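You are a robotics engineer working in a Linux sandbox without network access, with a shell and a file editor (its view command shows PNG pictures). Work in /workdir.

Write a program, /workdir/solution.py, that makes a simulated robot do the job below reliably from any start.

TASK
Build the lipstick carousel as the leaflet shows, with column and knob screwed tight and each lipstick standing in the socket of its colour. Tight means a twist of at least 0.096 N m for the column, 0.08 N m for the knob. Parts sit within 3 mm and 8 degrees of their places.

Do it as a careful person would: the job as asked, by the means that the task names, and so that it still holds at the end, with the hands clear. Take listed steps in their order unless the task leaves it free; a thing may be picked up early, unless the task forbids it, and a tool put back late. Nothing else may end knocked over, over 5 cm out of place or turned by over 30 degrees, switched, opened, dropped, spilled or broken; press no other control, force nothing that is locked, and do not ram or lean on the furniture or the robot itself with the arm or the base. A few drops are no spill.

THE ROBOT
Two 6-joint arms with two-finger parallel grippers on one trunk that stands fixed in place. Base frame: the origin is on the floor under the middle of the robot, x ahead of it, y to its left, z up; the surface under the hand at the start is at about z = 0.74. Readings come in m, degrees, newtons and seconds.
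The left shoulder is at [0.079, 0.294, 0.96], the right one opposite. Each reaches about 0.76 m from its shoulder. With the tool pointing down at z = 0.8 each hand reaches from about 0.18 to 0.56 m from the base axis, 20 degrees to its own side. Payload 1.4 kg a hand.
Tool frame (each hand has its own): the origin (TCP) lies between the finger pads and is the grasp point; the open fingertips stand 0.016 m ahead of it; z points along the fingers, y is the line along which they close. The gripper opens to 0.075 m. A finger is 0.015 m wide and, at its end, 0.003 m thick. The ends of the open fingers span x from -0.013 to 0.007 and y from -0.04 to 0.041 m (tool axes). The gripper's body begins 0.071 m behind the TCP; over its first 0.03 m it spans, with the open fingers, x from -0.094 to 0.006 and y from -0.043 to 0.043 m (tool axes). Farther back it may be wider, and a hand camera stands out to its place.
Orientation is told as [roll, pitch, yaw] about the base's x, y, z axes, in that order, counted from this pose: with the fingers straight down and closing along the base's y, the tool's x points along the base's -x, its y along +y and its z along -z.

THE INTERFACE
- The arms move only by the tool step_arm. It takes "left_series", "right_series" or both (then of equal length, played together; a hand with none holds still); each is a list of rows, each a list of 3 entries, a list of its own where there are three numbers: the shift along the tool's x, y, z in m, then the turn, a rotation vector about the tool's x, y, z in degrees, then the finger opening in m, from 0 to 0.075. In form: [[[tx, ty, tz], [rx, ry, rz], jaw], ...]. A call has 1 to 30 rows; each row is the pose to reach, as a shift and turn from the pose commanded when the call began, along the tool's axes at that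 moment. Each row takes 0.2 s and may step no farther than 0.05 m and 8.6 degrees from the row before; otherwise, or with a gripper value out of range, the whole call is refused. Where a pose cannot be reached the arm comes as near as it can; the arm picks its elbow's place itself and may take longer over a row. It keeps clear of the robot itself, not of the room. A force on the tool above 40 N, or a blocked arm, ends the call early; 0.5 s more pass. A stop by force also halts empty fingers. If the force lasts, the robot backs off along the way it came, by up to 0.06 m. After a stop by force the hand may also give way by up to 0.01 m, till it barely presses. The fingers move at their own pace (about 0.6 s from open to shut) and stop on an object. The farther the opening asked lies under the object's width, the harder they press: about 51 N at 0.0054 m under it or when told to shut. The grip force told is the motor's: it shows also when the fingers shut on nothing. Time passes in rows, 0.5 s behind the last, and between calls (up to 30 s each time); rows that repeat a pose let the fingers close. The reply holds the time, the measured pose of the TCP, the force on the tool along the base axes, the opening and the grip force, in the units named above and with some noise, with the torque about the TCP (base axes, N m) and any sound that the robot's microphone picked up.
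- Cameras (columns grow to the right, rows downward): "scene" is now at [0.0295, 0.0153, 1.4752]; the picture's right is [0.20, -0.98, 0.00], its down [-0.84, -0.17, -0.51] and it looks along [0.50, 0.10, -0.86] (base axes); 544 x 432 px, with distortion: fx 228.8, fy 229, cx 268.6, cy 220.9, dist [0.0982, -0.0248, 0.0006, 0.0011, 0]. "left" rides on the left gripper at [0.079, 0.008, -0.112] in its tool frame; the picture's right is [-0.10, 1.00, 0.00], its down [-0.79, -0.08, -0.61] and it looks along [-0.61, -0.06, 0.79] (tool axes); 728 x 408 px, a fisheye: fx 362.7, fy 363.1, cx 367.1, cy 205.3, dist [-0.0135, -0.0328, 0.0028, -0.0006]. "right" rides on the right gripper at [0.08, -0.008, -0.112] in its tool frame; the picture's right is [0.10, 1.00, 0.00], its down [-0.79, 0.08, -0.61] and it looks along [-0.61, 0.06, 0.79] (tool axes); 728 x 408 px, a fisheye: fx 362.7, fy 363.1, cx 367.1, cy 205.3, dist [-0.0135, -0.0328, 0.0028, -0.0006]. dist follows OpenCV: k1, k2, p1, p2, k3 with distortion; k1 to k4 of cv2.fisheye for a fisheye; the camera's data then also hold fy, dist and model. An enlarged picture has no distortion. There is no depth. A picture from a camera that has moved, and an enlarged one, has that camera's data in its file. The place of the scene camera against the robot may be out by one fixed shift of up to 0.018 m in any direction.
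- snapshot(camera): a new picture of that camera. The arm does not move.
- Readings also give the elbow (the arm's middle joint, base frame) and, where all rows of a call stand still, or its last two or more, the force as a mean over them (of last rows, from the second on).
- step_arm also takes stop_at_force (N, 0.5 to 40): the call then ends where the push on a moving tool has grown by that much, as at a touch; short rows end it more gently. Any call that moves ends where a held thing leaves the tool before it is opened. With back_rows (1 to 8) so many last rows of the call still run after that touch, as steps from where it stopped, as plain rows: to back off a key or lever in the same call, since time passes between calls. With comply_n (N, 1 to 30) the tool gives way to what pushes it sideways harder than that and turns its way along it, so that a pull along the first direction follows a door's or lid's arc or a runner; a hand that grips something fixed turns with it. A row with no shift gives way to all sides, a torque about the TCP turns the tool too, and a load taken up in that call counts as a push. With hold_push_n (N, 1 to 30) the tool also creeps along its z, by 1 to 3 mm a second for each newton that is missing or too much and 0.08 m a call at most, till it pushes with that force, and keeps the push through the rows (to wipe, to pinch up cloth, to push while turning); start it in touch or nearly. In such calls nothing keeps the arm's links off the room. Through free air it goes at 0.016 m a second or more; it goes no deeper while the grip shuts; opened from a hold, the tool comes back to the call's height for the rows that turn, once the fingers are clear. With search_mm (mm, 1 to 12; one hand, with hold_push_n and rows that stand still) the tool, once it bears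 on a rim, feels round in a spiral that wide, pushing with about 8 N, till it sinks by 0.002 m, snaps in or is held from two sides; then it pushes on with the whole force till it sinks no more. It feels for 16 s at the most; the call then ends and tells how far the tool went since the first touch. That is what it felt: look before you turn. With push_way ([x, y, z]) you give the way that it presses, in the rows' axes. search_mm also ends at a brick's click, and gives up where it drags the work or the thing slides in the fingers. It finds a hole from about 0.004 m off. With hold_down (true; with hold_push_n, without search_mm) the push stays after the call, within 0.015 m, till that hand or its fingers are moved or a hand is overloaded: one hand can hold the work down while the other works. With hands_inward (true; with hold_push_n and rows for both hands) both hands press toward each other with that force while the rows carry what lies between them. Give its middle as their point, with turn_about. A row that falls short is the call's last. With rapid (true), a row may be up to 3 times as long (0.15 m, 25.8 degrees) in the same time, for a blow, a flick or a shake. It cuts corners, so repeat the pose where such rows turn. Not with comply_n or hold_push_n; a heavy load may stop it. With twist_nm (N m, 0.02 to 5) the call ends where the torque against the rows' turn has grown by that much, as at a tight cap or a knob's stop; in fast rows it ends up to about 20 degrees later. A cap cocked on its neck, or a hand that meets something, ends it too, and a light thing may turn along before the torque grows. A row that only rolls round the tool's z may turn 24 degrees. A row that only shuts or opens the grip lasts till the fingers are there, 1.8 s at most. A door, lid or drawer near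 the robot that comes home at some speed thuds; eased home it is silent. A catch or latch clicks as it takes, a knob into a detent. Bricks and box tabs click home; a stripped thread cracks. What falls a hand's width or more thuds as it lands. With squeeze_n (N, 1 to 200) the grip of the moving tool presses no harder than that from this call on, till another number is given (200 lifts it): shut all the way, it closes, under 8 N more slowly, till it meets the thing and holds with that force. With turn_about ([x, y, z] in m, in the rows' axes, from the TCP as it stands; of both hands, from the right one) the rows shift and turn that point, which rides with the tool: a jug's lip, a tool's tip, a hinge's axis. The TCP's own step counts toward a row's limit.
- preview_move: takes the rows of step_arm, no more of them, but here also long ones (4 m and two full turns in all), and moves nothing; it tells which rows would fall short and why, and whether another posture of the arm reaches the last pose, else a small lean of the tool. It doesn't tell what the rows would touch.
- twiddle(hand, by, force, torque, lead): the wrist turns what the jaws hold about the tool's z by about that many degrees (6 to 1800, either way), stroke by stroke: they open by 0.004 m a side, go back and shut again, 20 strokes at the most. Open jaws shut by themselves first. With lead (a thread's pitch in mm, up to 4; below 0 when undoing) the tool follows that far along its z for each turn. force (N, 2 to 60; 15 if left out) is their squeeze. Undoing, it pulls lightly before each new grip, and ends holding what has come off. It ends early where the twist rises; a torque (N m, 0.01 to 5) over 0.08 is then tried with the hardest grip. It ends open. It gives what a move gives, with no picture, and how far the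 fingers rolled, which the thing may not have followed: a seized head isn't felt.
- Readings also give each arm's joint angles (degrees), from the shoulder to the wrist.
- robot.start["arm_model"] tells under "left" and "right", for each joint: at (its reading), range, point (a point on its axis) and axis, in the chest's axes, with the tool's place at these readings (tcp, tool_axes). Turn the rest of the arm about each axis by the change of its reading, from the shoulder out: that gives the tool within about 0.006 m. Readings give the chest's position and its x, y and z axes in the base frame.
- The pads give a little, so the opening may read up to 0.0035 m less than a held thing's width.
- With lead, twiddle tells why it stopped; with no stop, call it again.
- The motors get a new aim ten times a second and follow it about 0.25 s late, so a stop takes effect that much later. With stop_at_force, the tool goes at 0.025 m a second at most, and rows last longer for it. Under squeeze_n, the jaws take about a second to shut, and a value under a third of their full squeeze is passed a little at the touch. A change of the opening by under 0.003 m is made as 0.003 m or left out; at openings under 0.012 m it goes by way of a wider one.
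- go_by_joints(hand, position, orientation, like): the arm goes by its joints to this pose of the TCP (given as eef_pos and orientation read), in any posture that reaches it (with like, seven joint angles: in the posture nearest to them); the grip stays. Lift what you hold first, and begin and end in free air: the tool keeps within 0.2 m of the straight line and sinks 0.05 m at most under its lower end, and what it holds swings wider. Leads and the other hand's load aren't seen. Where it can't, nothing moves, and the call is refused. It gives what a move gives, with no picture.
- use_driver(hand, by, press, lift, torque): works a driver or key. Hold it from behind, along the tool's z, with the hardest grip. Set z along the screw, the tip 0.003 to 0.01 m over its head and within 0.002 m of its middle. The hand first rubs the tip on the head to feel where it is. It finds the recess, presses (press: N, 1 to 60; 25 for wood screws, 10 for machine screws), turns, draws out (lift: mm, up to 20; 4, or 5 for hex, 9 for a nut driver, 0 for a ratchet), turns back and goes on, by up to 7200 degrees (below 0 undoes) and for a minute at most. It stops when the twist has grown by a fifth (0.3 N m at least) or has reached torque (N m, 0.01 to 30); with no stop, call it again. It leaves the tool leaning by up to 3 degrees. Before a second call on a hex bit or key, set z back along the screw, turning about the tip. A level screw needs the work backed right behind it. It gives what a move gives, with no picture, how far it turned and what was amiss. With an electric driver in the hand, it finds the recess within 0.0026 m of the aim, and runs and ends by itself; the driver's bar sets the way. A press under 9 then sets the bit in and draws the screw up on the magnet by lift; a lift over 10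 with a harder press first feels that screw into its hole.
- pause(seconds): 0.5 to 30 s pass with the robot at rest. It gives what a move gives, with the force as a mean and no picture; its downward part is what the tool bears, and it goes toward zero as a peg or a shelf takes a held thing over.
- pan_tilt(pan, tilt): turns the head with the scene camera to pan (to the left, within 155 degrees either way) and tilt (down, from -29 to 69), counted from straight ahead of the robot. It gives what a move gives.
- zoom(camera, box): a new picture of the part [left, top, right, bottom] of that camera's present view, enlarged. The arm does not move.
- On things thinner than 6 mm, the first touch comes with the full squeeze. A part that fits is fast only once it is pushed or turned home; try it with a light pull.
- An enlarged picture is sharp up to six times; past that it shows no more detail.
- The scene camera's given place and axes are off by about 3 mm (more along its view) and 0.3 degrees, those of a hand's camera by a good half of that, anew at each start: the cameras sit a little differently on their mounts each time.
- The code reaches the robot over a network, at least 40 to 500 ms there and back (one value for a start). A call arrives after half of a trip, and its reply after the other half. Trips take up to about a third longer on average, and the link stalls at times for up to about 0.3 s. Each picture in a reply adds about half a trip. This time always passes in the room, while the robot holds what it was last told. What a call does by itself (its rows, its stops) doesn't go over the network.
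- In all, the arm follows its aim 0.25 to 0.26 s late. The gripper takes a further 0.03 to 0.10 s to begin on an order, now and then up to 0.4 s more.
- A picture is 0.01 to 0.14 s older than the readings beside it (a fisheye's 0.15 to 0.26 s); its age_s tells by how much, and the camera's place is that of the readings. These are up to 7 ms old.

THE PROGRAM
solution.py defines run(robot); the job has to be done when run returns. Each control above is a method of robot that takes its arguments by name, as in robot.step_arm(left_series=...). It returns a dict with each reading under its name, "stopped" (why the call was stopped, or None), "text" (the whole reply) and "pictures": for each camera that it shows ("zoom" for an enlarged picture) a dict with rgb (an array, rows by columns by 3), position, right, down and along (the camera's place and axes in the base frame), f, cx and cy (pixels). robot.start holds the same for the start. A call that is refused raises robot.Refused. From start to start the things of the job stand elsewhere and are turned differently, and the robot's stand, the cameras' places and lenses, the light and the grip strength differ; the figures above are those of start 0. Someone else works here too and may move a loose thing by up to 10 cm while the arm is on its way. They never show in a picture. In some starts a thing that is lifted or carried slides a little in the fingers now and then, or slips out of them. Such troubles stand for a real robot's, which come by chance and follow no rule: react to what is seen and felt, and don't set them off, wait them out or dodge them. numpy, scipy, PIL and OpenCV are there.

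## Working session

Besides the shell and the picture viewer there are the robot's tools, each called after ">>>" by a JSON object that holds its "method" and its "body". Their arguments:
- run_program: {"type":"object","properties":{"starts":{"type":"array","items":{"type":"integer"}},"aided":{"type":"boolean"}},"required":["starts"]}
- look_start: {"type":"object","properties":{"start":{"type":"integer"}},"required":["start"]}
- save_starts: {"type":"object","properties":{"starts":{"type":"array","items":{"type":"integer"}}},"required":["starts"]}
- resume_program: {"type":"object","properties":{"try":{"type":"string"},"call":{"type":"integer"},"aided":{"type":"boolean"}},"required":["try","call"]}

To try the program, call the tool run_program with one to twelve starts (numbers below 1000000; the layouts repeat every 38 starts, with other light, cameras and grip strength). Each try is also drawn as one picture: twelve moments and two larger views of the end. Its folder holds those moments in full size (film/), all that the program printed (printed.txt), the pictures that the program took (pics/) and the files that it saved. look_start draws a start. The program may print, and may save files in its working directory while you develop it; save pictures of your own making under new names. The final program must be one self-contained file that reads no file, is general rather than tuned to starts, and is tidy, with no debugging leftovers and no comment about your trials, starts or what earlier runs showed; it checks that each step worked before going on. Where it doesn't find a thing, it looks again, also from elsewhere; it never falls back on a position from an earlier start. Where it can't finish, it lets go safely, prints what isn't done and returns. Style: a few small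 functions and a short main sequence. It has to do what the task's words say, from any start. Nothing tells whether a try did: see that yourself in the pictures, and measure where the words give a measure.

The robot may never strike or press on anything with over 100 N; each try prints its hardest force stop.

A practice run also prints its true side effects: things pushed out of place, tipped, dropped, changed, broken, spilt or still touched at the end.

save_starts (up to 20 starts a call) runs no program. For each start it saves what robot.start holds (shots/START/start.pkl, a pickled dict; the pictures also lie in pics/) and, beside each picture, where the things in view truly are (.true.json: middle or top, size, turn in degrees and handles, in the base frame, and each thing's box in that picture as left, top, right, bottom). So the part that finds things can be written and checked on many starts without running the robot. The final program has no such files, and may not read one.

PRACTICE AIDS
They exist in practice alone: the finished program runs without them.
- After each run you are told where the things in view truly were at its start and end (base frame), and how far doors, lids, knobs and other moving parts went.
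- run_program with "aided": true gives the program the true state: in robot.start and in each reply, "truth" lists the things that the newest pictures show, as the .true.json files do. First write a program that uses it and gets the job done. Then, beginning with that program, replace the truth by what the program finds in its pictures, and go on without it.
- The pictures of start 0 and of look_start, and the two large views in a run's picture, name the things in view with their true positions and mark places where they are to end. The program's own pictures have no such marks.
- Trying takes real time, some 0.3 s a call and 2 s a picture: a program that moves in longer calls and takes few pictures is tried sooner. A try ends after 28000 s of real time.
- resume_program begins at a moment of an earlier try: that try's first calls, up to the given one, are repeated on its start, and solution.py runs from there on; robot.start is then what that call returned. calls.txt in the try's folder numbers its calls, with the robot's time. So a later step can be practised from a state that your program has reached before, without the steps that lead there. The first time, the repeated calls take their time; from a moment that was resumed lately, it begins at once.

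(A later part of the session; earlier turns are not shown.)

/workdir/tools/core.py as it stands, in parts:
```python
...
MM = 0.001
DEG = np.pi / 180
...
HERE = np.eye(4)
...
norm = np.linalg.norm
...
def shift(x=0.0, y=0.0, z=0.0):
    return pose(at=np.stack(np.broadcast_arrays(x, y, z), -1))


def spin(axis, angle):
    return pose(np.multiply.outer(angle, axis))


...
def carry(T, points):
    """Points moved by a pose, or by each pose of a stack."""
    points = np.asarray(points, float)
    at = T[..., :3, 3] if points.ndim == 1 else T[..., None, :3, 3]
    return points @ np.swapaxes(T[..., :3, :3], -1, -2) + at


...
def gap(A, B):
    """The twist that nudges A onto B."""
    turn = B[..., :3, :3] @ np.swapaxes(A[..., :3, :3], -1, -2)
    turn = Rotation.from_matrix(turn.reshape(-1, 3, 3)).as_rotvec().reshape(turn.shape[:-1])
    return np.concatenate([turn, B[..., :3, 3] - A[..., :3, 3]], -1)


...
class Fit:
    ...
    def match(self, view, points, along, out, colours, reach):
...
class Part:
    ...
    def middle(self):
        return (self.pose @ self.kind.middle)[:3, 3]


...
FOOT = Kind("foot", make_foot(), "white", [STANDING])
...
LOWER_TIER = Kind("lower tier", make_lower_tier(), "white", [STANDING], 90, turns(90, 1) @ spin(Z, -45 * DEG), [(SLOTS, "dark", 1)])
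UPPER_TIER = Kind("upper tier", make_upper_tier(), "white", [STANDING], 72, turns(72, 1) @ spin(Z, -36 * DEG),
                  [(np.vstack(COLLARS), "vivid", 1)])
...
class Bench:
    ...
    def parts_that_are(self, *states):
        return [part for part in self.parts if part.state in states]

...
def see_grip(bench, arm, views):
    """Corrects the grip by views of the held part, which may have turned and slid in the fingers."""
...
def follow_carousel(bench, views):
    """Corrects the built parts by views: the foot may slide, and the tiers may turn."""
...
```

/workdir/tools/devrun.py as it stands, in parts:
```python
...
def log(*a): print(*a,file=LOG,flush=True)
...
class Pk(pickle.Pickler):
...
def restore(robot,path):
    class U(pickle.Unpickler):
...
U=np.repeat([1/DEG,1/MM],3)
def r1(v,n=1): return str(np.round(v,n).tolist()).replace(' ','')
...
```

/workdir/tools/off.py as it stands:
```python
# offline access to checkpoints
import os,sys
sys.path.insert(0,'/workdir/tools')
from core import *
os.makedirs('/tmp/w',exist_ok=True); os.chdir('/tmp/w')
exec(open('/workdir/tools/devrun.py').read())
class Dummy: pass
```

```bash
cd /workdir; export PYTHONPATH=$PYTHONPATH:/workdir/tools OMP_NUM_THREADS=1; timeout 570 python tools/t_slide.py 0 > /tmp/s0.txt & timeout 570 python tools/t_slide.py 1 > /tmp/s1.txt; wait; cat /tmp/s0.txt /tmp/s1.txt | sort | grep -v "bad 0.*max .0"; python - <<'E'
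from off import *
b=restore(Dummy(),'/workdir/runs/038_start16/cp_v272.pkl'); a=b.views[-1].arm; h=a.held; see_grip(b,a,b.views); print(gap(h,a.held)*U, carry(a.held,[0,0,.03]))
E
```

```text
('column', 1, 1) 6 bad 6 p50 [4.1,5.3,0.0] max [7.4,10.6,0.0]
('column', 2, 0) 8 bad 0 p50 [0.1,0.1,0.5] max [1.3,2.9,0.6]
('column', 2, 1) 12 bad 0 p50 [0.2,0.2,0.5] max [1.9,0.8,0.6]
('column', 2, 1) 16 bad 1 p50 [0.2,0.5,0.5] max [2.6,3.8,0.6]
('divider', 1, 1) 2 bad 2 p50 [9.3,10.9,0.0] max [9.4,11.1,0.0]
('divider', 1, 1) 6 bad 4 p50 [4.5,4.5,0.0] max [8.2,6.9,0.3]
('divider', 2, 0) 25 bad 0 p50 [0.1,0.0,0.5] max [1.3,2.7,0.6]
('divider', 2, 1) 46 bad 1 p50 [0.3,0.2,0.5] max [3.5,2.6,0.7]
('divider', 2, 1) 50 bad 1 p50 [0.2,0.1,0.5] max [2.6,2.5,0.6]
('knob', 1, 0) 4 bad 1 p50 [0.1,0.0,0.0] max [5.2,3.3,0.0]
('knob', 1, 1) 8 bad 3 p50 [1.1,3.3,0.3] max [6.7,8.5,0.4]
('knob', 1, 1) 8 bad 3 p50 [1.2,2.2,0.3] max [7.1,8.7,0.4]
('knob', 2, 0) 5 bad 1 p50 [0.3,0.2,0.5] max [1.4,4.4,0.6]
('knob', 2, 0) 6 bad 0 p50 [0.1,0.1,0.5] max [1.3,1.6,0.5]
('knob', 2, 1) 10 bad 2 p50 [0.8,0.8,0.5] max [1.6,4.7,0.6]
('knob', 2, 1) 12 bad 0 p50 [0.3,0.9,0.5] max [1.3,1.8,0.5]
('lipstick', 1, 1) 12 bad 9 p50 [3.5,3.6,0.0] max [10.4,8.6,0.4]
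('lipstick', 1, 1) 14 bad 8 p50 [1.9,1.3,0.0] max [8.9,12.0,0.3]
('lipstick', 2, 0) 29 bad 1 p50 [0.1,0.0,0.5] max [2.7,4.3,0.6]
('lipstick', 2, 1) 58 bad 0 p50 [0.2,0.7,0.5] max [1.4,1.7,0.7]
('ring', 1, 1) 2 bad 2 p50 [5.0,8.7,0.0] max [5.9,9.0,0.0]
('ring', 1, 1) 6 bad 5 p50 [3.9,4.3,0.0] max [5.1,5.6,0.3]
('ring', 2, 0) 10 bad 0 p50 [0.1,0.1,0.4] max [2.4,3.9,0.5]
('ring', 2, 0) 2 bad 0 p50 [1.2,1.9,0.4] max [2.3,3.8,0.4]
('ring', 2, 1) 20 bad 2 p50 [0.3,0.9,0.4] max [4.7,4.5,0.5]
('ring', 2, 1) 4 bad 1 p50 [1.0,1.8,0.5] max [2.3,5.0,0.5]
[10.38  1.49 -0.5  -1.29  9.53 -5.5 ] [ 0.01 -0.04  0.08]
```

```bash
cd /workdir; export PYTHONPATH=$PYTHONPATH:/workdir/tools OMP_NUM_THREADS=1; cat > tools/t_car.py <<'E'
from off import *
import core,glob,re,time
rng=np.random.default_rng(0); k=0; tk=core.track; SET=[(0.65,0.15),(0.85,0.06)]; res=collections.defaultdict(list); last=[0]
for d in sorted(glob.glob('/workdir/runs/03[678]_*')):
    for l in open(d+'/log.txt'):
        m=re.match(r'   (grip) (\d+) (\S+) (\S+) (\w+) \((\[.*\]), (\S+), (\S+)\)',l)
        if not m: continue
        k+=1
        if k%4!=int(sys.argv[1]): continue
        b=restore(Dummy(),f'{d}/cp_v{m[2]}.pkl'); V=b.views; core.track=tk
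        try:
            if not follow_carousel(b,V): continue
        except Trouble: continue
        built=b.parts_that_are('built'); P=max([p for p in built if p.kind in(FOOT,LOWER_TIER,UPPER_TIER)],key=lambda p:p.middle[2]); ref=P.pose; T0=[p.pose for p in built]
        for C in (HERE,shift(*rng.uniform(-8,8,2)*MM)@spin(Z,rng.uniform(-30,30)*DEG),spin(Z,rng.uniform(-15,15)*DEG)):
            out=[]
            for S in SET:
                def t2(*a): last[0]=tk(*a,*S); return last[0]
                core.track=t2
                for p,T in zip(built,T0): p.pose=C@T
                t=time.process_time()
                try: follow_carousel(b,V)
                except Trouble: pass
                g=gap(ref,P.pose)*U; bad=norm(g[3:])>1 or (P.kind is not FOOT and abs(g[2])>1.5); out.append((bad,r1(g[2:5]),round(last[0].share,2),last[0].total,round(time.process_time()-t,1)))
                res[S,C is HERE].append(bad)
            if any(o[0] for o in out): print(d[-11:],m[2],P.kind.name[:5],m[5],r1(gap(HERE,C)[2:5]*U[2:5],0),*[o[1:] for o in out])
print({k:(int(sum(v)),len(v)) for k,v in res.items()})
E
timeout 570 python tools/t_car.py 0 > /tmp/s0.txt & timeout 570 python tools/t_car.py 1 > /tmp/s1.txt; wait; cat /tmp/s0.txt /tmp/s1.txt | sed 's/np.float64//g'
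```

```text
036_start10 295 lower rL [7.0,0.0,0.0] ('[4.5,0.1,-0.0]', (0.74), 294, 0.0) ('[0.4,0.1,0.0]', (0.84), 294, 0.8)
036_start11 912 upper rl [2.0,-6.0,4.0] ('[1.5,-1.0,0.5]', (0.61), 356, 1.0) ('[-0.0,-0.0,0.0]', (0.74), 342, 1.1)
/036_start8 399 lower lr [6.0,1.0,-3.0] ('[6.8,0.2,-0.2]', (0.64), 303, 1.0) ('[0.6,0.1,0.1]', (0.72), 280, 1.1)
/036_start8 399 lower lr [-5.0,0.0,0.0] ('[-4.5,0.3,-0.2]', (0.7), 283, 0.1) ('[-4.5,0.3,-0.2]', (0.7), 283, 1.0)
/036_start9 367 lower lr [-16.0,-1.0,5.0] ('[-15.9,-0.3,0.4]', (0.54), 257, 0.9) ('[5.0,0.0,-0.1]', (0.63), 259, 0.9)
/036_start9 367 lower lr [-13.0,0.0,0.0] ('[-12.9,-0.1,0.1]', (0.56), 250, 0.8) ('[5.2,0.0,-0.2]', (0.63), 260, 0.8)
037_start12 678 upper lr [2.0,4.0,-0.0] ('[1.8,2.0,-1.4]', (0.62), 93, 0.5) ('[1.8,2.0,-1.4]', (0.62), 93, 0.5)
037_start12 678 upper lr [9.0,0.0,0.0] ('[8.1,-0.1,-0.1]', (0.58), 92, 0.5) ('[8.1,-0.1,-0.1]', (0.58), 92, 0.5)
037_start13 265 lower rl [14.0,0.0,0.0] ('[14.9,0.1,-0.1]', (0.46), 629, 1.2) ('[0.3,-0.0,-0.0]', (0.6), 596, 1.3)
037_start13 844 upper rl [13.0,0.0,0.0] ('[12.7,0.0,-0.1]', (0.29), 342, 2.7) ('[12.7,0.0,-0.1]', (0.29), 342, 2.3)
038_start16 474 upper R [-29.0,-1.0,5.0] ('[0.1,0.2,-0.0]', (0.57), 249, 0.7) ('[-0.3,-3.9,0.3]', (0.51), 265, 0.6)
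038_start17 413 lower lr [-14.0,4.0,-3.0] ('[7.0,0.1,0.1]', (0.63), 286, 0.9) ('[7.4,0.1,0.1]', (0.63), 291, 0.9)
038_start17 413 lower lr [11.0,0.0,0.0] ('[11.6,0.1,-0.1]', (0.58), 293, 1.0) ('[11.6,0.1,-0.1]', (0.58), 293, 0.9)
038_start18 620 lower lr [26.0,3.0,7.0] ('[-0.6,-0.2,0.6]', (0.58), 273, 0.9) ('[25.7,-0.4,0.1]', (0.65), 190, 0.9)
038_start18 620 lower lr [7.0,0.0,0.0] ('[5.5,-0.2,-0.4]', (0.61), 291, 1.0) ('[5.5,-0.2,-0.4]', (0.61), 291, 0.9)
038_start18 829 upper L [-22.0,6.0,-4.0] ('[-21.5,5.5,-4.6]', (0.2), 203, 1.3) ('[-21.5,5.5,-4.6]', (0.2), 203, 1.5)
038_start19 318 lower rL [29.0,0.0,-7.0] ('[31.3,-0.0,-0.3]', (0.6), 393, 1.0) ('[31.3,-0.0,-0.3]', (0.6), 393, 1.2)
{((0.65, 0.15), True): (0, 51), ((0.85, 0.06), True): (0, 51), ((0.65, 0.15), False): (15, 102), ((0.85, 0.06), False): (13, 102)}
036_start10 388 lower lr [6.0,5.0,7.0] ('[8.3,-0.1,0.4]', (0.54), 268, 0.9) ('[9.2,0.0,0.4]', (0.6), 247, 0.9)
036_start10 388 lower lr [7.0,0.0,0.0] ('[4.9,0.2,0.4]', (0.57), 249, 0.9) ('[8.6,0.1,0.3]', (0.67), 248, 0.9)
036_start11 466 lower l [11.0,3.0,2.0] ('[10.8,0.5,-0.0]', (0.68), 160, 0.0) ('[10.8,0.5,-0.0]', (0.68), 160, 0.4)
/036_start9 184 lower rl [-25.0,-2.0,-5.0] ('[-24.9,-0.0,-0.2]', (0.49), 644, 1.2) ('[0.5,0.1,-0.4]', (0.71), 675, 1.3)
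037_start13 307 lower rl [13.0,-1.0,4.0] ('[12.7,-0.1,0.1]', (0.86), 118, 0.0) ('[12.7,-0.1,0.1]', (0.86), 118, 0.0)
037_start13 307 lower rl [13.0,0.0,0.0] ('[13.4,0.1,-0.0]', (0.84), 121, 0.0) ('[-6.8,0.0,-0.0]', (0.92), 115, 0.6)
037_start13 766 upper lr [14.0,0.0,0.0] ('[13.2,-0.8,-0.3]', (0.42), 190, 0.7) ('[0.1,0.2,0.1]', (0.56), 200, 0.7)
037_start14 286 lower rl [18.0,-0.0,-4.0] ('[15.9,-0.0,-0.1]', (0.6), 552, 1.3) ('[-0.0,-0.1,0.0]', (0.71), 597, 1.3)
037_start15 295 lower l [20.0,7.0,-7.0] ('[20.5,7.3,-7.4]', (0.1), 124, 1.1) ('[20.5,7.3,-7.4]', (0.1), 124, 1.4)
037_start15 295 lower l [-13.0,0.0,0.0] ('[-13.8,0.3,0.2]', (0.51), 91, 0.5) ('[-13.8,0.3,0.2]', (0.51), 91, 0.5)
038_start16 340 lower rl [-13.0,5.0,1.0] ('[-10.6,0.1,0.1]', (0.52), 632, 1.3) ('[0.6,-0.0,0.1]', (0.59), 595, 1.2)
038_start16 742 upper lr [21.0,1.0,2.0] ('[-0.1,-0.5,0.6]', (0.66), 226, 0.8) ('[0.1,-1.5,1.6]', (0.63), 240, 0.8)
038_start19 403 lower lr [26.0,3.0,7.0] ('[-5.2,0.1,-0.1]', (0.5), 247, 0.8) ('[-1.0,0.1,-0.4]', (0.55), 242, 0.8)
038_start19 403 lower lr [7.0,0.0,0.0] ('[7.0,0.0,-0.1]', (0.62), 240, 1.0) ('[7.0,0.0,-0.1]', (0.62), 240, 0.9)
{((0.65, 0.15), True): (0, 47), ((0.85, 0.06), True): (0, 47), ((0.65, 0.15), False): (13, 94), ((0.85, 0.06), False): (9, 94)}
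```

```bash
cd /workdir; wc -l src/*
```

```text
   124 src/10_geometry.py
   172 src/20_shapes.py
   111 src/25_parts.py
   299 src/30_vision.py
   239 src/35_finding.py
    57 src/40_gripper.py
   108 src/45_kinematics.py
   217 src/50_arm.py
   135 src/55_grips.py
   173 src/60_bench.py
   156 src/65_search.py
   175 src/68_planning.py
   211 src/70_handling.py
   143 src/80_main.py
  2320 total
```

```bash
cd /workdir; cat src/70_handling*
```

```text
# ---------------------------------------------------------------- taking, putting and screwing

SQUEEZE = 40
FIRM = 0.15


def pinch(arm, squeeze):
    arm.jaws(0, squeeze_n=squeeze)
    if not -min(3.5 * MM, 0.7 * arm.span) < arm.width - arm.span < 3 * MM:
        raise Trouble("the fingers did not find the part")


def lift(bench, arm):
    """Lifts what the hand has just pinched, well clear of the post; a divider is first righted in its slot."""
    held = arm.held
    if arm.part.kind is DIVIDER and held[2, 2] > np.cos(10 * DEG):
        held = frame(Z, carry(held, 5 * MM * Z), held[:3, 0]) @ shift(z=-5 * MM)
    on_post = norm((held - bench.part(FOOT).pose)[:2, 3]) < 15 * MM and held[2, 3] < 0.12
    tool, lifted = held @ arm.grip, shift(z=LIFT * (2 if on_post else 1)) @ held @ arm.grip
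    arm.drive([*between(arm.tool, tool, 2 * MM, 2 * DEG), *between(tool, lifted, 8 * MM)])


def take(bench, part, move, deeper=0.0):
    """Looks at a part from close by, pinches it and lifts it; the other hand lets go of it if it has it."""
    arm, grip, part.pose = move.arm, move.grip["tool"], move.start
    arm.span, arm.opening = move.grip["width"], move.grip["width"] + SPARE
    bench.travel(arm, part.pose @ grip @ BACK)
    see_part(bench, part, [bench.look(arm)], 1.5 * MM)
    if arm.miss(part.pose @ grip @ BACK) > 9 * MM or bench.parts_that_are("lost"):
        raise Trouble("things have moved")
    part.state, grip = "lost", grip @ shift(z=deeper)
    arm.move(part.pose @ grip @ shift(z=-22 * MM), 10 * MM)
    arm.move(part.pose @ grip, 6 * MM, touch=deeper > 0)
    if not deeper and arm.miss(part.pose @ grip) > 1.2 * MM:
        arm.move(part.pose @ grip)
    pinch(arm, SQUEEZE)
    off = gap(HERE, inv(part.pose @ grip) @ arm.tool)
    arm.part, arm.grip, part.state = part, grip @ pose(off[:3] * Y, off[3:] * (X + Z)), "held"
    if bench.other(arm).part:
        let_go(bench.other(arm))
    lift(bench, arm)


def touch_down(arm, tool, drops):
    """Lowers the tool step by step from a pose till it falls behind. Returns how far it has sunk."""
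    for drop in drops:
        arm.drive([shift(z=-drop) @ tool], touch=True)
        sunk = (tool - arm.tool)[2, 3]
        if sunk < drop - 2.2 * MM:
            break
    return sunk


def feel_in(arm, mouth, depth, ways):
    """Dabs the held part on and round the mouth of its seat, given as a pose of the tool, till it
    slips in. ways are the two level directions in which to try.

    A shallow seat is told from its rim by first touching down beside it.
    """
    beside = pose(at=4 * MM * unit(np.cross(Z, (mouth - arm.shoulder)[:3, 3])) * (depth < 7 * MM)) @ mouth
    for height in (11, 7.5, 4):
        arm.move(shift(z=height * MM) @ beside, 6 * MM)
    rim = touch_down(arm, beside, np.arange(1.5, 9, 1.5) * MM) if depth < 7 * MM else 0
    row = np.arange(-10, 1)
    stir = 1.8 * MM * np.sin(2 * np.pi * row[:, None] / [5, 7])
    sunk = rim + np.interp(row, [-10, -8, 0], [-4.5, -1, 3]) * MM
    for aside in np.vstack([[0, 0], 1.5 * MM * circle(5)[[0, 2, 4, 1, 3], :2], 3 * MM * circle(3)[:, :2]]):
        lifted = shift(z=3 * MM) @ arm.tool
        arm.drive([lifted, *pose(at=(aside + stir) @ ways - np.outer(sunk, Z)) @ mouth], rest=0, touch=True)
        drops = rim + np.arange(4.5 * MM, min(depth + 3.5 * MM, 8 * MM), 3 * MM)
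        if touch_down(arm, pose(at=aside @ ways) @ mouth, drops) > rim + min(0.55 * depth, 5 * MM):
            off = (arm.tool - mouth)[:3, 3] @ ways.T @ ways - rim * Z
            arm.grip = inv(pose(at=-off) @ arm.held) @ arm.tool
            return True
    return False


def slip_in(arm, goal, depth):
    return feel_in(arm, shift(z=depth) @ goal @ arm.grip, depth, np.array([X, Y]))


def tip_in(arm, goal, depth):
    """Sets one corner of the held divider into its slot, draws it to the slot's end and rights it."""
    def tipped(end, inward, sunk, angle, aside=0.0):
        corner = shift(end * (25 - inward) * MM, aside, depth - sunk * MM)
        return goal @ corner @ spin(Y, end * angle * DEG) @ shift(-end * 25 * MM) @ arm.grip

    ends = np.array([-1, 1])
    end = ends[np.argmax(np.minimum(arm.reach(tipped(ends, 5, 0, 10)), 3 * DEG) + ends * arm.grip[0, 3] / 10)]
    if not feel_in(arm, tipped(end, 5, 0, 10), depth, np.array([goal[:3, 1], 0 * Y])):
        return False
    row = np.arange(-21, 1)
    inward, angle = np.interp(row, [-21, -17, -4, 0], [5, -3, -3, 0]), np.interp(row, [-16, -4], [10, 0])
    arm.drive(tipped(end, inward, 6, angle, 1.2 * MM * np.sin(2 * np.pi * row / 5)), rest=0, touch=True)
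    return touch_down(arm, tipped(end, 0, 0, 0), [6 * MM, 8.5 * MM]) > 5.5 * MM


def let_go(arm):
    """Lets a part come to rest between the barely opened fingers, then draws the hand back."""
    width, arm.part = arm.width + 1 * MM, None
    arm.jaws(width + 3 * MM, rest=5)
    arm.jaws(width + SPARE)
    arm.move(arm.tool @ BACK, 10 * MM)


def enter(bench, arm, seat, goal):
    """Lines the held part up over a seat and starts it in. Returns the place, and the arms that look on."""
    for attempt in range(6):
        if attempt % 2:
            bench.park(bench.other(arm))
        if arm.miss(shift(z=seat.rise) @ goal @ arm.grip) > 4 * MM:
            bench.travel(arm, shift(z=seat.rise) @ goal @ arm.grip)
        views = ([] if attempt % 2 else bench.watch(arm, seat.rise)) + [bench.look(arm)]
        follow_carousel(bench, views)
        see_grip(bench, arm, views)
        goal, lost = seat.nearest(goal), bench.parts_that_are("lost")
        if lost:
            find_lost(bench)
            bench.park(bench.other(arm))
        if lost or arm.miss(shift(z=seat.rise) @ goal @ arm.grip) > 5 * MM:
            goal = best_place(bench, arm, seat, goal)
            if goal is None:
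                break
        if not lost and arm.miss(shift(z=seat.rise) @ goal @ arm.grip) < 9 * MM:
            if not seat.depth:
                arm.move(shift(z=8 * MM) @ goal @ arm.grip, 6 * MM)
            if not seat.depth or (tip_in if arm.part.kind is DIVIDER else slip_in)(arm, goal, seat.depth):
                return goal, [view.arm for view in views]
            arm.move(shift(z=seat.rise) @ goal @ arm.grip, 6 * MM)
    raise Trouble(f"the {arm.part.kind.name} does not go in")


def put(bench, arm, seat, goal):
    """Brings the held part into a seat, lets go of it and sees where it has come to rest."""
    part = arm.part
    goal, lookers = enter(bench, arm, seat, goal)
    arm.move(goal @ arm.grip, 4 * MM, touch=True)
    part.state, part.pose, part.flat = "loose", goal, not seat.depth
    let_go(arm)
    views = [bench.look(looker) for looker in lookers]
    follow_carousel(bench, views)
    part.pose = seat.nearest(goal)
    if see_part(bench, part, views, 0.7 * MM, 0) < 0.6:
        part.pose = seat.nearest(goal)
        see_part(bench, part, views + [bench.look_at(part.middle, None, 0.22, views)], 0.7 * MM)


def set_down(bench, arm):
    """Puts a held divider back in the rack, or else the held part on a free spot, from as low as can be."""
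    part, arm.span = arm.part, arm.width + 1 * MM
    if room_for(part.kind.skin, arm.held, bench.things()) < 10 * MM:
        lift(bench, arm)
    if part.kind is DIVIDER:
        rack = free_slots(bench, part, GROUND, shift(*np.transpose(RACK) * MM), 12 * MM)
        goal = best_place(bench, arm, rack)
        with contextlib.suppress(Trouble):
            if goal is not None:
                return put(bench, arm, rack, goal)
    spots = np.concatenate([part.kind.alike(T) for T in stations(bench, part)])
    for drop in (0, 4, 10, 20, 40) if arm.holds() else ():
        goal = best_place(bench, arm, Seat(GROUND, shift(z=drop * MM) @ spots))
        if goal is not None:
            return put(bench, arm, Seat(GROUND, part.kind.alike(goal)), goal)
    raise Trouble(f"the {part.kind.name} has not been set down")


def turn(arm, way, squeeze, press):
    """Pinches at the first of these poses, turns through them pressing down, and goes back open.

    Returns the twist that the part put up at the end.
    """
    arm.settle(way[0], 1.5 * MM)
    pinch(arm, squeeze)
    sunk = np.minimum(np.arange(1, len(way) + 1) * 1.5 * MM, press)
    arm.drive(shift(z=-sunk) @ way, rest=0, touch=True)
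    loaded = arm.twist
    arm.jaws(arm.span + SPARE)
    twist = loaded - arm.twist
    arm.drive(way[::-1])
    return twist


def wind_down(arm, part, way, rows):
    """Turns a part by so many rows of a way, with a grip that slips at the thread's end."""
    while rows > 0:
        steps = min(len(way) - 1, max(int(rows), 4))
        turn(arm, part.pose @ way[:steps + 1], 15, 2 * MM)
        sunk = min(PITCH * steps / ROWS_A_TURN, part.pose[2, 3] - TIGHT[part.kind])
        part.pose, rows = shift(z=-sunk) @ part.pose, rows - steps


def screw(bench, part):
    """Turns a part down its thread, then firmly till it is tight."""
    arm, arm.span, way = best_stroke(bench, part)
    arm.opening = arm.span + SPARE
    bench.travel(arm, part.pose @ way[0] @ BACK)
    follow_carousel(bench, [bench.look(arm)])
    rows = ROWS_A_TURN * (part.pose[2, 3] - TIGHT[part.kind]) / PITCH
    for squeeze in (40, 40, 45, 50, 55):
        wind_down(arm, part, way, rows + ROWS_A_TURN / 6)
        twist, rows = turn(arm, part.pose @ between(way[0], way[2], 1, 1.5 * DEG), squeeze, 4 * MM), ROWS_A_TURN / 4
        if twist > FIRM:
            break
    arm.move(arm.tool @ BACK, 10 * MM)
    views = [bench.look(arm)]
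    follow_carousel(bench, views)
    doubt = spread(0.3 * DEG, [0.5 * MM, 0.5 * MM, 3 * MM])
    proud = Fit(part.kind.shape, part.pose, doubt, views, bench.things(part), slop=0.25 * MM).pose[2, 3] - TIGHT[part.kind]
    if twist < FIRM or proud > 3 * MM:
        part.pose = shift(z=max(proud, 0)) @ part.pose
        raise Trouble(f"the {part.kind.name} is not tight")
```

```bash
cd /workdir; cat src/80_main* src/65_search*
```

```text
# ---------------------------------------------------------------- the job

def bring(bench, part, move, seat=None):
    """Carries out a move to a seat, or else to a station. Returns whether there was a move."""
    if move:
        take(bench, part, move)
        put(bench, move.arm, seat or Seat(GROUND, part.kind.alike(move.goal)), move.goal)
    return bool(move)


def hand_over(bench, divider, seat):
    """Brings a fallen divider into a seat by way of both hands. Returns whether there was a way."""
    first, second = best_handover(bench, divider, seat) or (None, None)
    if first:
        giver = first.arm
        take(bench, divider, first, 4 * MM)
        bench.travel(giver, first.goal @ giver.grip)
        see_grip(bench, giver, [bench.look(giver)])
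        divider.flat = False
        bring(bench, divider, second._replace(start=giver.held @ inv(first.goal) @ second.start), seat)
    return bool(first)


def advance(bench, part):
    """Brings a part into its seat, or to a station for a new grip. Returns whether there was a way."""
    seat, grips = seat_for(bench, part), takeable(bench, part)
    move = best_move(bench, part, seat, grips)
    if part.kind is DIVIDER:
        return bring(bench, part, move, seat) or hand_over(bench, part, seat)
    detour = (not move or move.merit < -DETOUR - 0.5) and best_detour(bench, part, seat, grips)
    if detour and (not move or detour.merit > move.merit):
        return bring(bench, part, detour)
    return bring(bench, part, move, seat)


def move_aside(bench, part):
    """Brings a part to a station from which it can get to its seat. Returns whether there was a way."""
    if part.kind is DIVIDER:
        return False
    return bring(bench, part, best_detour(bench, part, seat_for(bench, part), takeable(bench, part)))


def make_room(bench, parts):
    """Moves newly found parts aside, other than these, that would be in the carousel's way."""
    for part in bench.parts:
        if part.new and part.state == "loose" and part not in parts and part.kind not in (RING, LOWER_TIER, DIVIDER):
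            if in_the_way(bench, part):
                move_aside(bench, part)
            part.new = False


def unseated(bench, parts):
    """Those of the parts that are not in their seats; the others count as built in from now on."""
    for part in parts:
        if part.state == "loose" and seat_for(bench, part).has(part):
            place = seat_for(bench, part).nearest(part.pose)
            part.state, part.pose = "built", frame(Z, place[:3, 3], part.pose[:3, 0])
    return [part for part in parts if part.state != "built"]


def build_in(bench, *parts):
    """Brings parts into their seats, in any order; a part that hinders them is moved aside."""
    for _ in range(7 * len(parts)):
        find_lost(bench)
        make_room(bench, parts)
        left = unseated(bench, parts)
        loose = [part for part in left if part.state == "loose"]
        if not left:
            return
        hinder = [other for other in bench.parts_that_are("loose")
                  if any(0 < norm(other.middle - part.middle) < part.kind.size + other.kind.size for part in loose)]
        if not any(advance(bench, part) for part in loose) and not any(move_aside(bench, part) for part in hinder):
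            break
    raise Trouble(f"the {left[0].kind.name} is {'out of reach' if loose else 'not to be found'}")


def check(bench, *parts):
    """Looks at the carousel from all round, and puts back those of the parts that have left their seats."""
    views = []
    for _ in range(3):
        views.append(bench.look_at(np.mean([part.middle for part in parts], 0), None, 0.25, views))
    follow_carousel(bench, views)
    for part in parts:
        if part.state == "built":
            with contextlib.suppress(Trouble):
                see_part(bench, part, views, 0.7 * MM, 0.3)
            unseated(bench, [part])
    build_in(bench, *parts)


def free_hands(bench):
    """Empties both hands; a part that has left the fingers is lost."""
    for arm in bench.arms:
        if arm.part:
            arm.part.state, arm.part.pose, arm.part.flat = "held" if arm.holds() else "lost", arm.held, False
        if arm.opening == 0 and not (arm.part and arm.holds()):
            let_go(arm)
    for arm in bench.arms:
        if arm.part:
            set_down(bench, arm)


def insist(bench, step, *parts):
    """Does a step; after trouble it frees the hands, finds what is lost and tries again."""
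    for attempts_left in range(7 + 2 * len(parts), -1, -1):
        try:
            free_hands(bench)
            find_lost(bench)
            return step(bench, *parts)
        except (Trouble, ValueError, bench.robot.Refused):
            if not attempts_left:
                raise
            for part in bench.parts_that_are("missing"):
                part.state = "lost" if part in parts and part.misses < 4 else "missing"


def steps_for(bench):
    """The leaflet's steps in their order."""
    ring, lower, upper, column, knob = map(bench.part, (RING, LOWER_TIER, UPPER_TIER, COLUMN, KNOB))
    dividers, lipsticks = bench.parts[:4], list(map(bench.part, LIPSTICKS))
    return [(build_in, ring), (build_in, lower), (build_in, *dividers), (check, *dividers),
            (build_in, column), (screw, column), (build_in, upper), (build_in, knob), (screw, knob),
            (read_collars,), (build_in, *lipsticks), (check, *lipsticks)]


def run(robot):
    bench = Bench(robot)
    steps = steps_for(bench)
    try:
        bench.find_own_place()
        while steps:
            insist(bench, *steps[0])
            steps.pop(0)
    except (Trouble, ValueError, robot.Refused) as trouble:
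        left = [f"{step.__name__.replace('_', ' ')} {part.kind.name}"
                for step, *parts in steps if step in (build_in, screw) for part in parts
                if step is screw or part.state != "built"]
        print(f"Stopped because {trouble}. Not done: {', '.join(left) or 'the last check'}.")
    with contextlib.suppress(Trouble):
        free_hands(bench)
    for arm in bench.arms:
        with contextlib.suppress(Trouble):
            bench.park(arm)
# ---------------------------------------------------------------- keeping track of the parts

TABLE_SPACE = np.array([(-0.23, -0.54, TABLE), (0.33, 0.54, 0.076)])
SURVEY = np.array([(-0.12, 0), (-0.12, 0.18), (-0.12, 0.36), (0.12, 0.36), (0.12, 0.18)])


def survey(bench, scatter):
    """Looks over the whole table, and finds the leaflet."""
    bench.views = []
    for arm, side in zip(bench.arms[::-1], (-1, 1)):
        for x, y in SURVEY + RANDOM.uniform(-scatter, scatter, SURVEY.shape):
            with contextlib.suppress(Trouble):
                bench.look_at([x if abs(y) > 0.1 else side * x, side * y, 0], [arm], 0.29 + scatter / 2)
    leaflet = find_leaflet(bench.views) if bench.leaflet is UNKNOWN_LEAFLET else None
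    if leaflet is not None:
        bench.leaflet = LEAFLET, leaflet


def space_round(place, reach):
    return np.clip(place + np.outer([-1, 1], [reach, reach, 1]), TABLE_SPACE[0], TABLE_SPACE[1] + 0.11 * Z)


def best_fit(bench, part, hull):
    """Where the recent views show a part best. It is sought first where it was, in its seat and in the rack."""
    kind, hiders = part.kind, bench.things()
    slots = [shift(x * MM, y * MM) for x, y in RACK if kind is DIVIDER]
    slots = [T for T in slots if clearance(carry(T, [[0, 0, 0.04]]), hiders) > 5 * MM]
    usual = [(T, True, [(kind.shape, U) for U in slots if U is not T], 0) for T in slots]
    if part.pose is not None:
        seat = seat_for(bench, part).nearest(part.pose)
        usual[:0] = [(T, flat, [], 0.7) for T, flat in ((part.pose, part.flat), (seat, False))
                     if norm((T - part.pose)[:2, 3]) < 50 * MM]
    for T, flat, neighbours, least in usual:
        fit = fit_part(kind, [(lean, flat) for lean in T @ kind.leans], bench.views, hiders + neighbours)
        if fit and fit.sure and fit.share > least:
            return fit
    return find_part(kind, hull, bench.views, hiders)


def search(bench, space, bold=False):
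    """Finds lost parts in a space from the recent views, with closer looks at those in doubt.

    A bold search in the end makes do with a likely place.
    """
    hull = Hull(bench.views, *space, bench.things())
    for looks in (0, 3):
        for part in bench.parts_that_are("lost"):
            fit = best_fit(bench, part, hull)
            for _ in range(looks):
                if fit and not fit.sure and (fit.share > 0.2 or fit.colour > 0.5):
                    middle = (fit.pose @ part.kind.middle)[:3, 3]
                    bench.look_at(middle, None, 0.22, best_views(bench.views, part.kind, fit.pose))
                    near = Hull(bench.views, *space_round(middle, 0.04 + part.kind.size), bench.things())
                    fit = best_fit(bench, part, near)
            if fit and (fit.sure or fit.likely and bold and looks):
                for other in bench.parts_that_are("loose"):
                    if room_for(part.kind.skin, fit.pose, [(other.kind.shape, other.pose)]) < -3 * MM:
                        other.state = "lost"
                part.state, part.pose, part.flat, part.new = "loose", fit.pose, fit.flat, True
                hull.clear([(part.kind.shape, part.pose)])


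def search_round(bench, part):
    """Looks for a part round where it was last, and sees to the parts that it may have moved there."""
    bench.views, place = [], part.middle * [1, 1, 0]
    for _ in range(3):
        bench.look_at(place, None, 0.3, bench.views)
    search(bench, space_round(place, 0.13 + part.kind.size))
    for other in bench.parts_that_are("loose") if part.state == "loose" else ():
        if other is not part and norm(other.middle - part.middle) < 0.04 + part.kind.size + other.kind.size:
            with contextlib.suppress(Trouble):
                see_part(bench, other, best_views(bench.views, other.kind, other.pose), 1.5 * MM)


def find_lost(bench):
    """Looks for the lost parts: first round where they were last, then all over the table."""
    sought = []
    for part in bench.parts * 2:
        if part.state == "lost" and part.pose is not None and part not in sought:
            sought.append(part)
            search_round(bench, part)
    for bold in (False, True):
        if bench.parts_that_are("lost"):
            survey(bench, bold * 50 * MM)
            search(bench, TABLE_SPACE, bold)
    for part in bench.parts_that_are("lost"):
        part.state, part.misses = "missing", part.misses + 1


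def see_part(bench, part, views, doubt, least=0.42):
    """Corrects a loose part's pose by views. Returns the share of its edges that they bear out.

    One view alone is not trusted to find a part that has moved, unless that lies flat.
    """
    if not views:
        return 0
    kind, hiders, slop = part.kind, bench.hiders(part), slop_for(views)
    near, far = (kind.doubt(part.pose, move, part.flat) for move in (doubt, 7 * MM))
    fit = max((Fit(kind.shape, T, near, views, hiders, 4 * MM, slop=slop) for T in part.pose @ kind.leans),
              key=lambda fit: fit.merit)
    if fit.share < (0.6 if part.flat else 0.45) and (part.flat or len(views) > 1):
        fit = track(kind, fit.pose, near, far, views, hiders)
    if fit.share < least:
        part.state = "lost"
        raise Trouble(f"the {kind.name} is not where it should be")
    part.state, part.pose = "loose", fit.pose
    return fit.share


def see_grip(bench, arm, views):
    """Corrects the grip by views of the held part, which may have turned and slid in the fingers."""
    tool, held = arm.tool, arm.held
    to_part = repivot((held - tool)[:3, 3])
    near, far = (to_part @ spread([stiff, turn, stiff], [move, move / 8, move], tool[:3, :3]) @ to_part.T
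                 for stiff, turn, move in ((0.7 * DEG, 1.5 * DEG, 0.8 * MM), (0.3 * DEG, 8 * DEG, 4 * MM)))
    enough, gain = (0.95, 0.04) if len(views) > 1 else (0.5, 0.15)
    fit = track(arm.part.kind, held, near + spread(0, 0.4 * MM), far, views, bench.things(), enough, gain)
    arm.grip = inv(fit.pose) @ tool


def follow_carousel(bench, views):
    """Corrects the built parts by views: the foot may slide, and the tiers may turn."""
    built = bench.parts_that_are("built")
    plates = [part for part in built if part.kind in (FOOT, LOWER_TIER, UPPER_TIER)]
    plate = max(plates, key=lambda part: part.middle[2])
    near, far = (spread([0.15 * DEG, 0.15 * DEG, 2 * DEG], [move, move, height])
                 for move, height in ((1.5 * MM, 0.8 * MM), (8 * MM, 0.1 * MM)))
    fit = track(plate.kind, plate.pose, near, far, views, bench.hiders(plate))
    if fit.share < 0.25 and fit.total > 150 * len(views):
        raise Trouble("the carousel is not where it should be")
    if fit.share < 0.35 or fit.count < 30:
        return False
    change = frame(Z, [*fit.pose[:2, 3], plate.pose[2, 3]], fit.pose[:3, 0]) @ inv(plate.pose)
    level, slide = plate.pose[2, 3], pose(at=(change @ plate.pose - plate.pose)[:3, 3])
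    for part in built:
        part.pose = (change if part.pose[2, 3] >= level else slide) @ part.pose
    return True


def read_collars(bench):
    """Finds out from the colours of the collars which socket each lipstick belongs in."""
    tier, views, match = bench.part(UPPER_TIER), [], np.zeros((5, 5))
    for _ in range(5):
        view = bench.look_at(tier.middle, None, 0.2, views)
        views.append(view)
        if follow_carousel(bench, [view]):
            for socket, collar in enumerate(carry(tier.pose, COLLARS.reshape(-1, 3)).reshape(COLLARS.shape)):
                shown = view.shows(collar) & in_sight(view.place[:3, 3], collar + 1 * MM * Z, bench.things(tier))
                pixels = view.project(collar)[shown]
                match[socket] += [view.pick(view.likeness(kind.colour), pixels).sum() / len(collar) for kind in LIPSTICKS]
        sockets = linear_sum_assignment(-np.log(match.T + 0.01))[1]
        plain = (match.argmax(1)[sockets] == range(5)) & (match[sockets, range(5)] > 0.3)
        if len(views) > 1 and plain.sum() >= 4:
            bench.sockets = dict(zip(LIPSTICKS, SOCKETS[sockets] * MM))
            return
    raise Trouble("the colours of the collars are not plain")
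```

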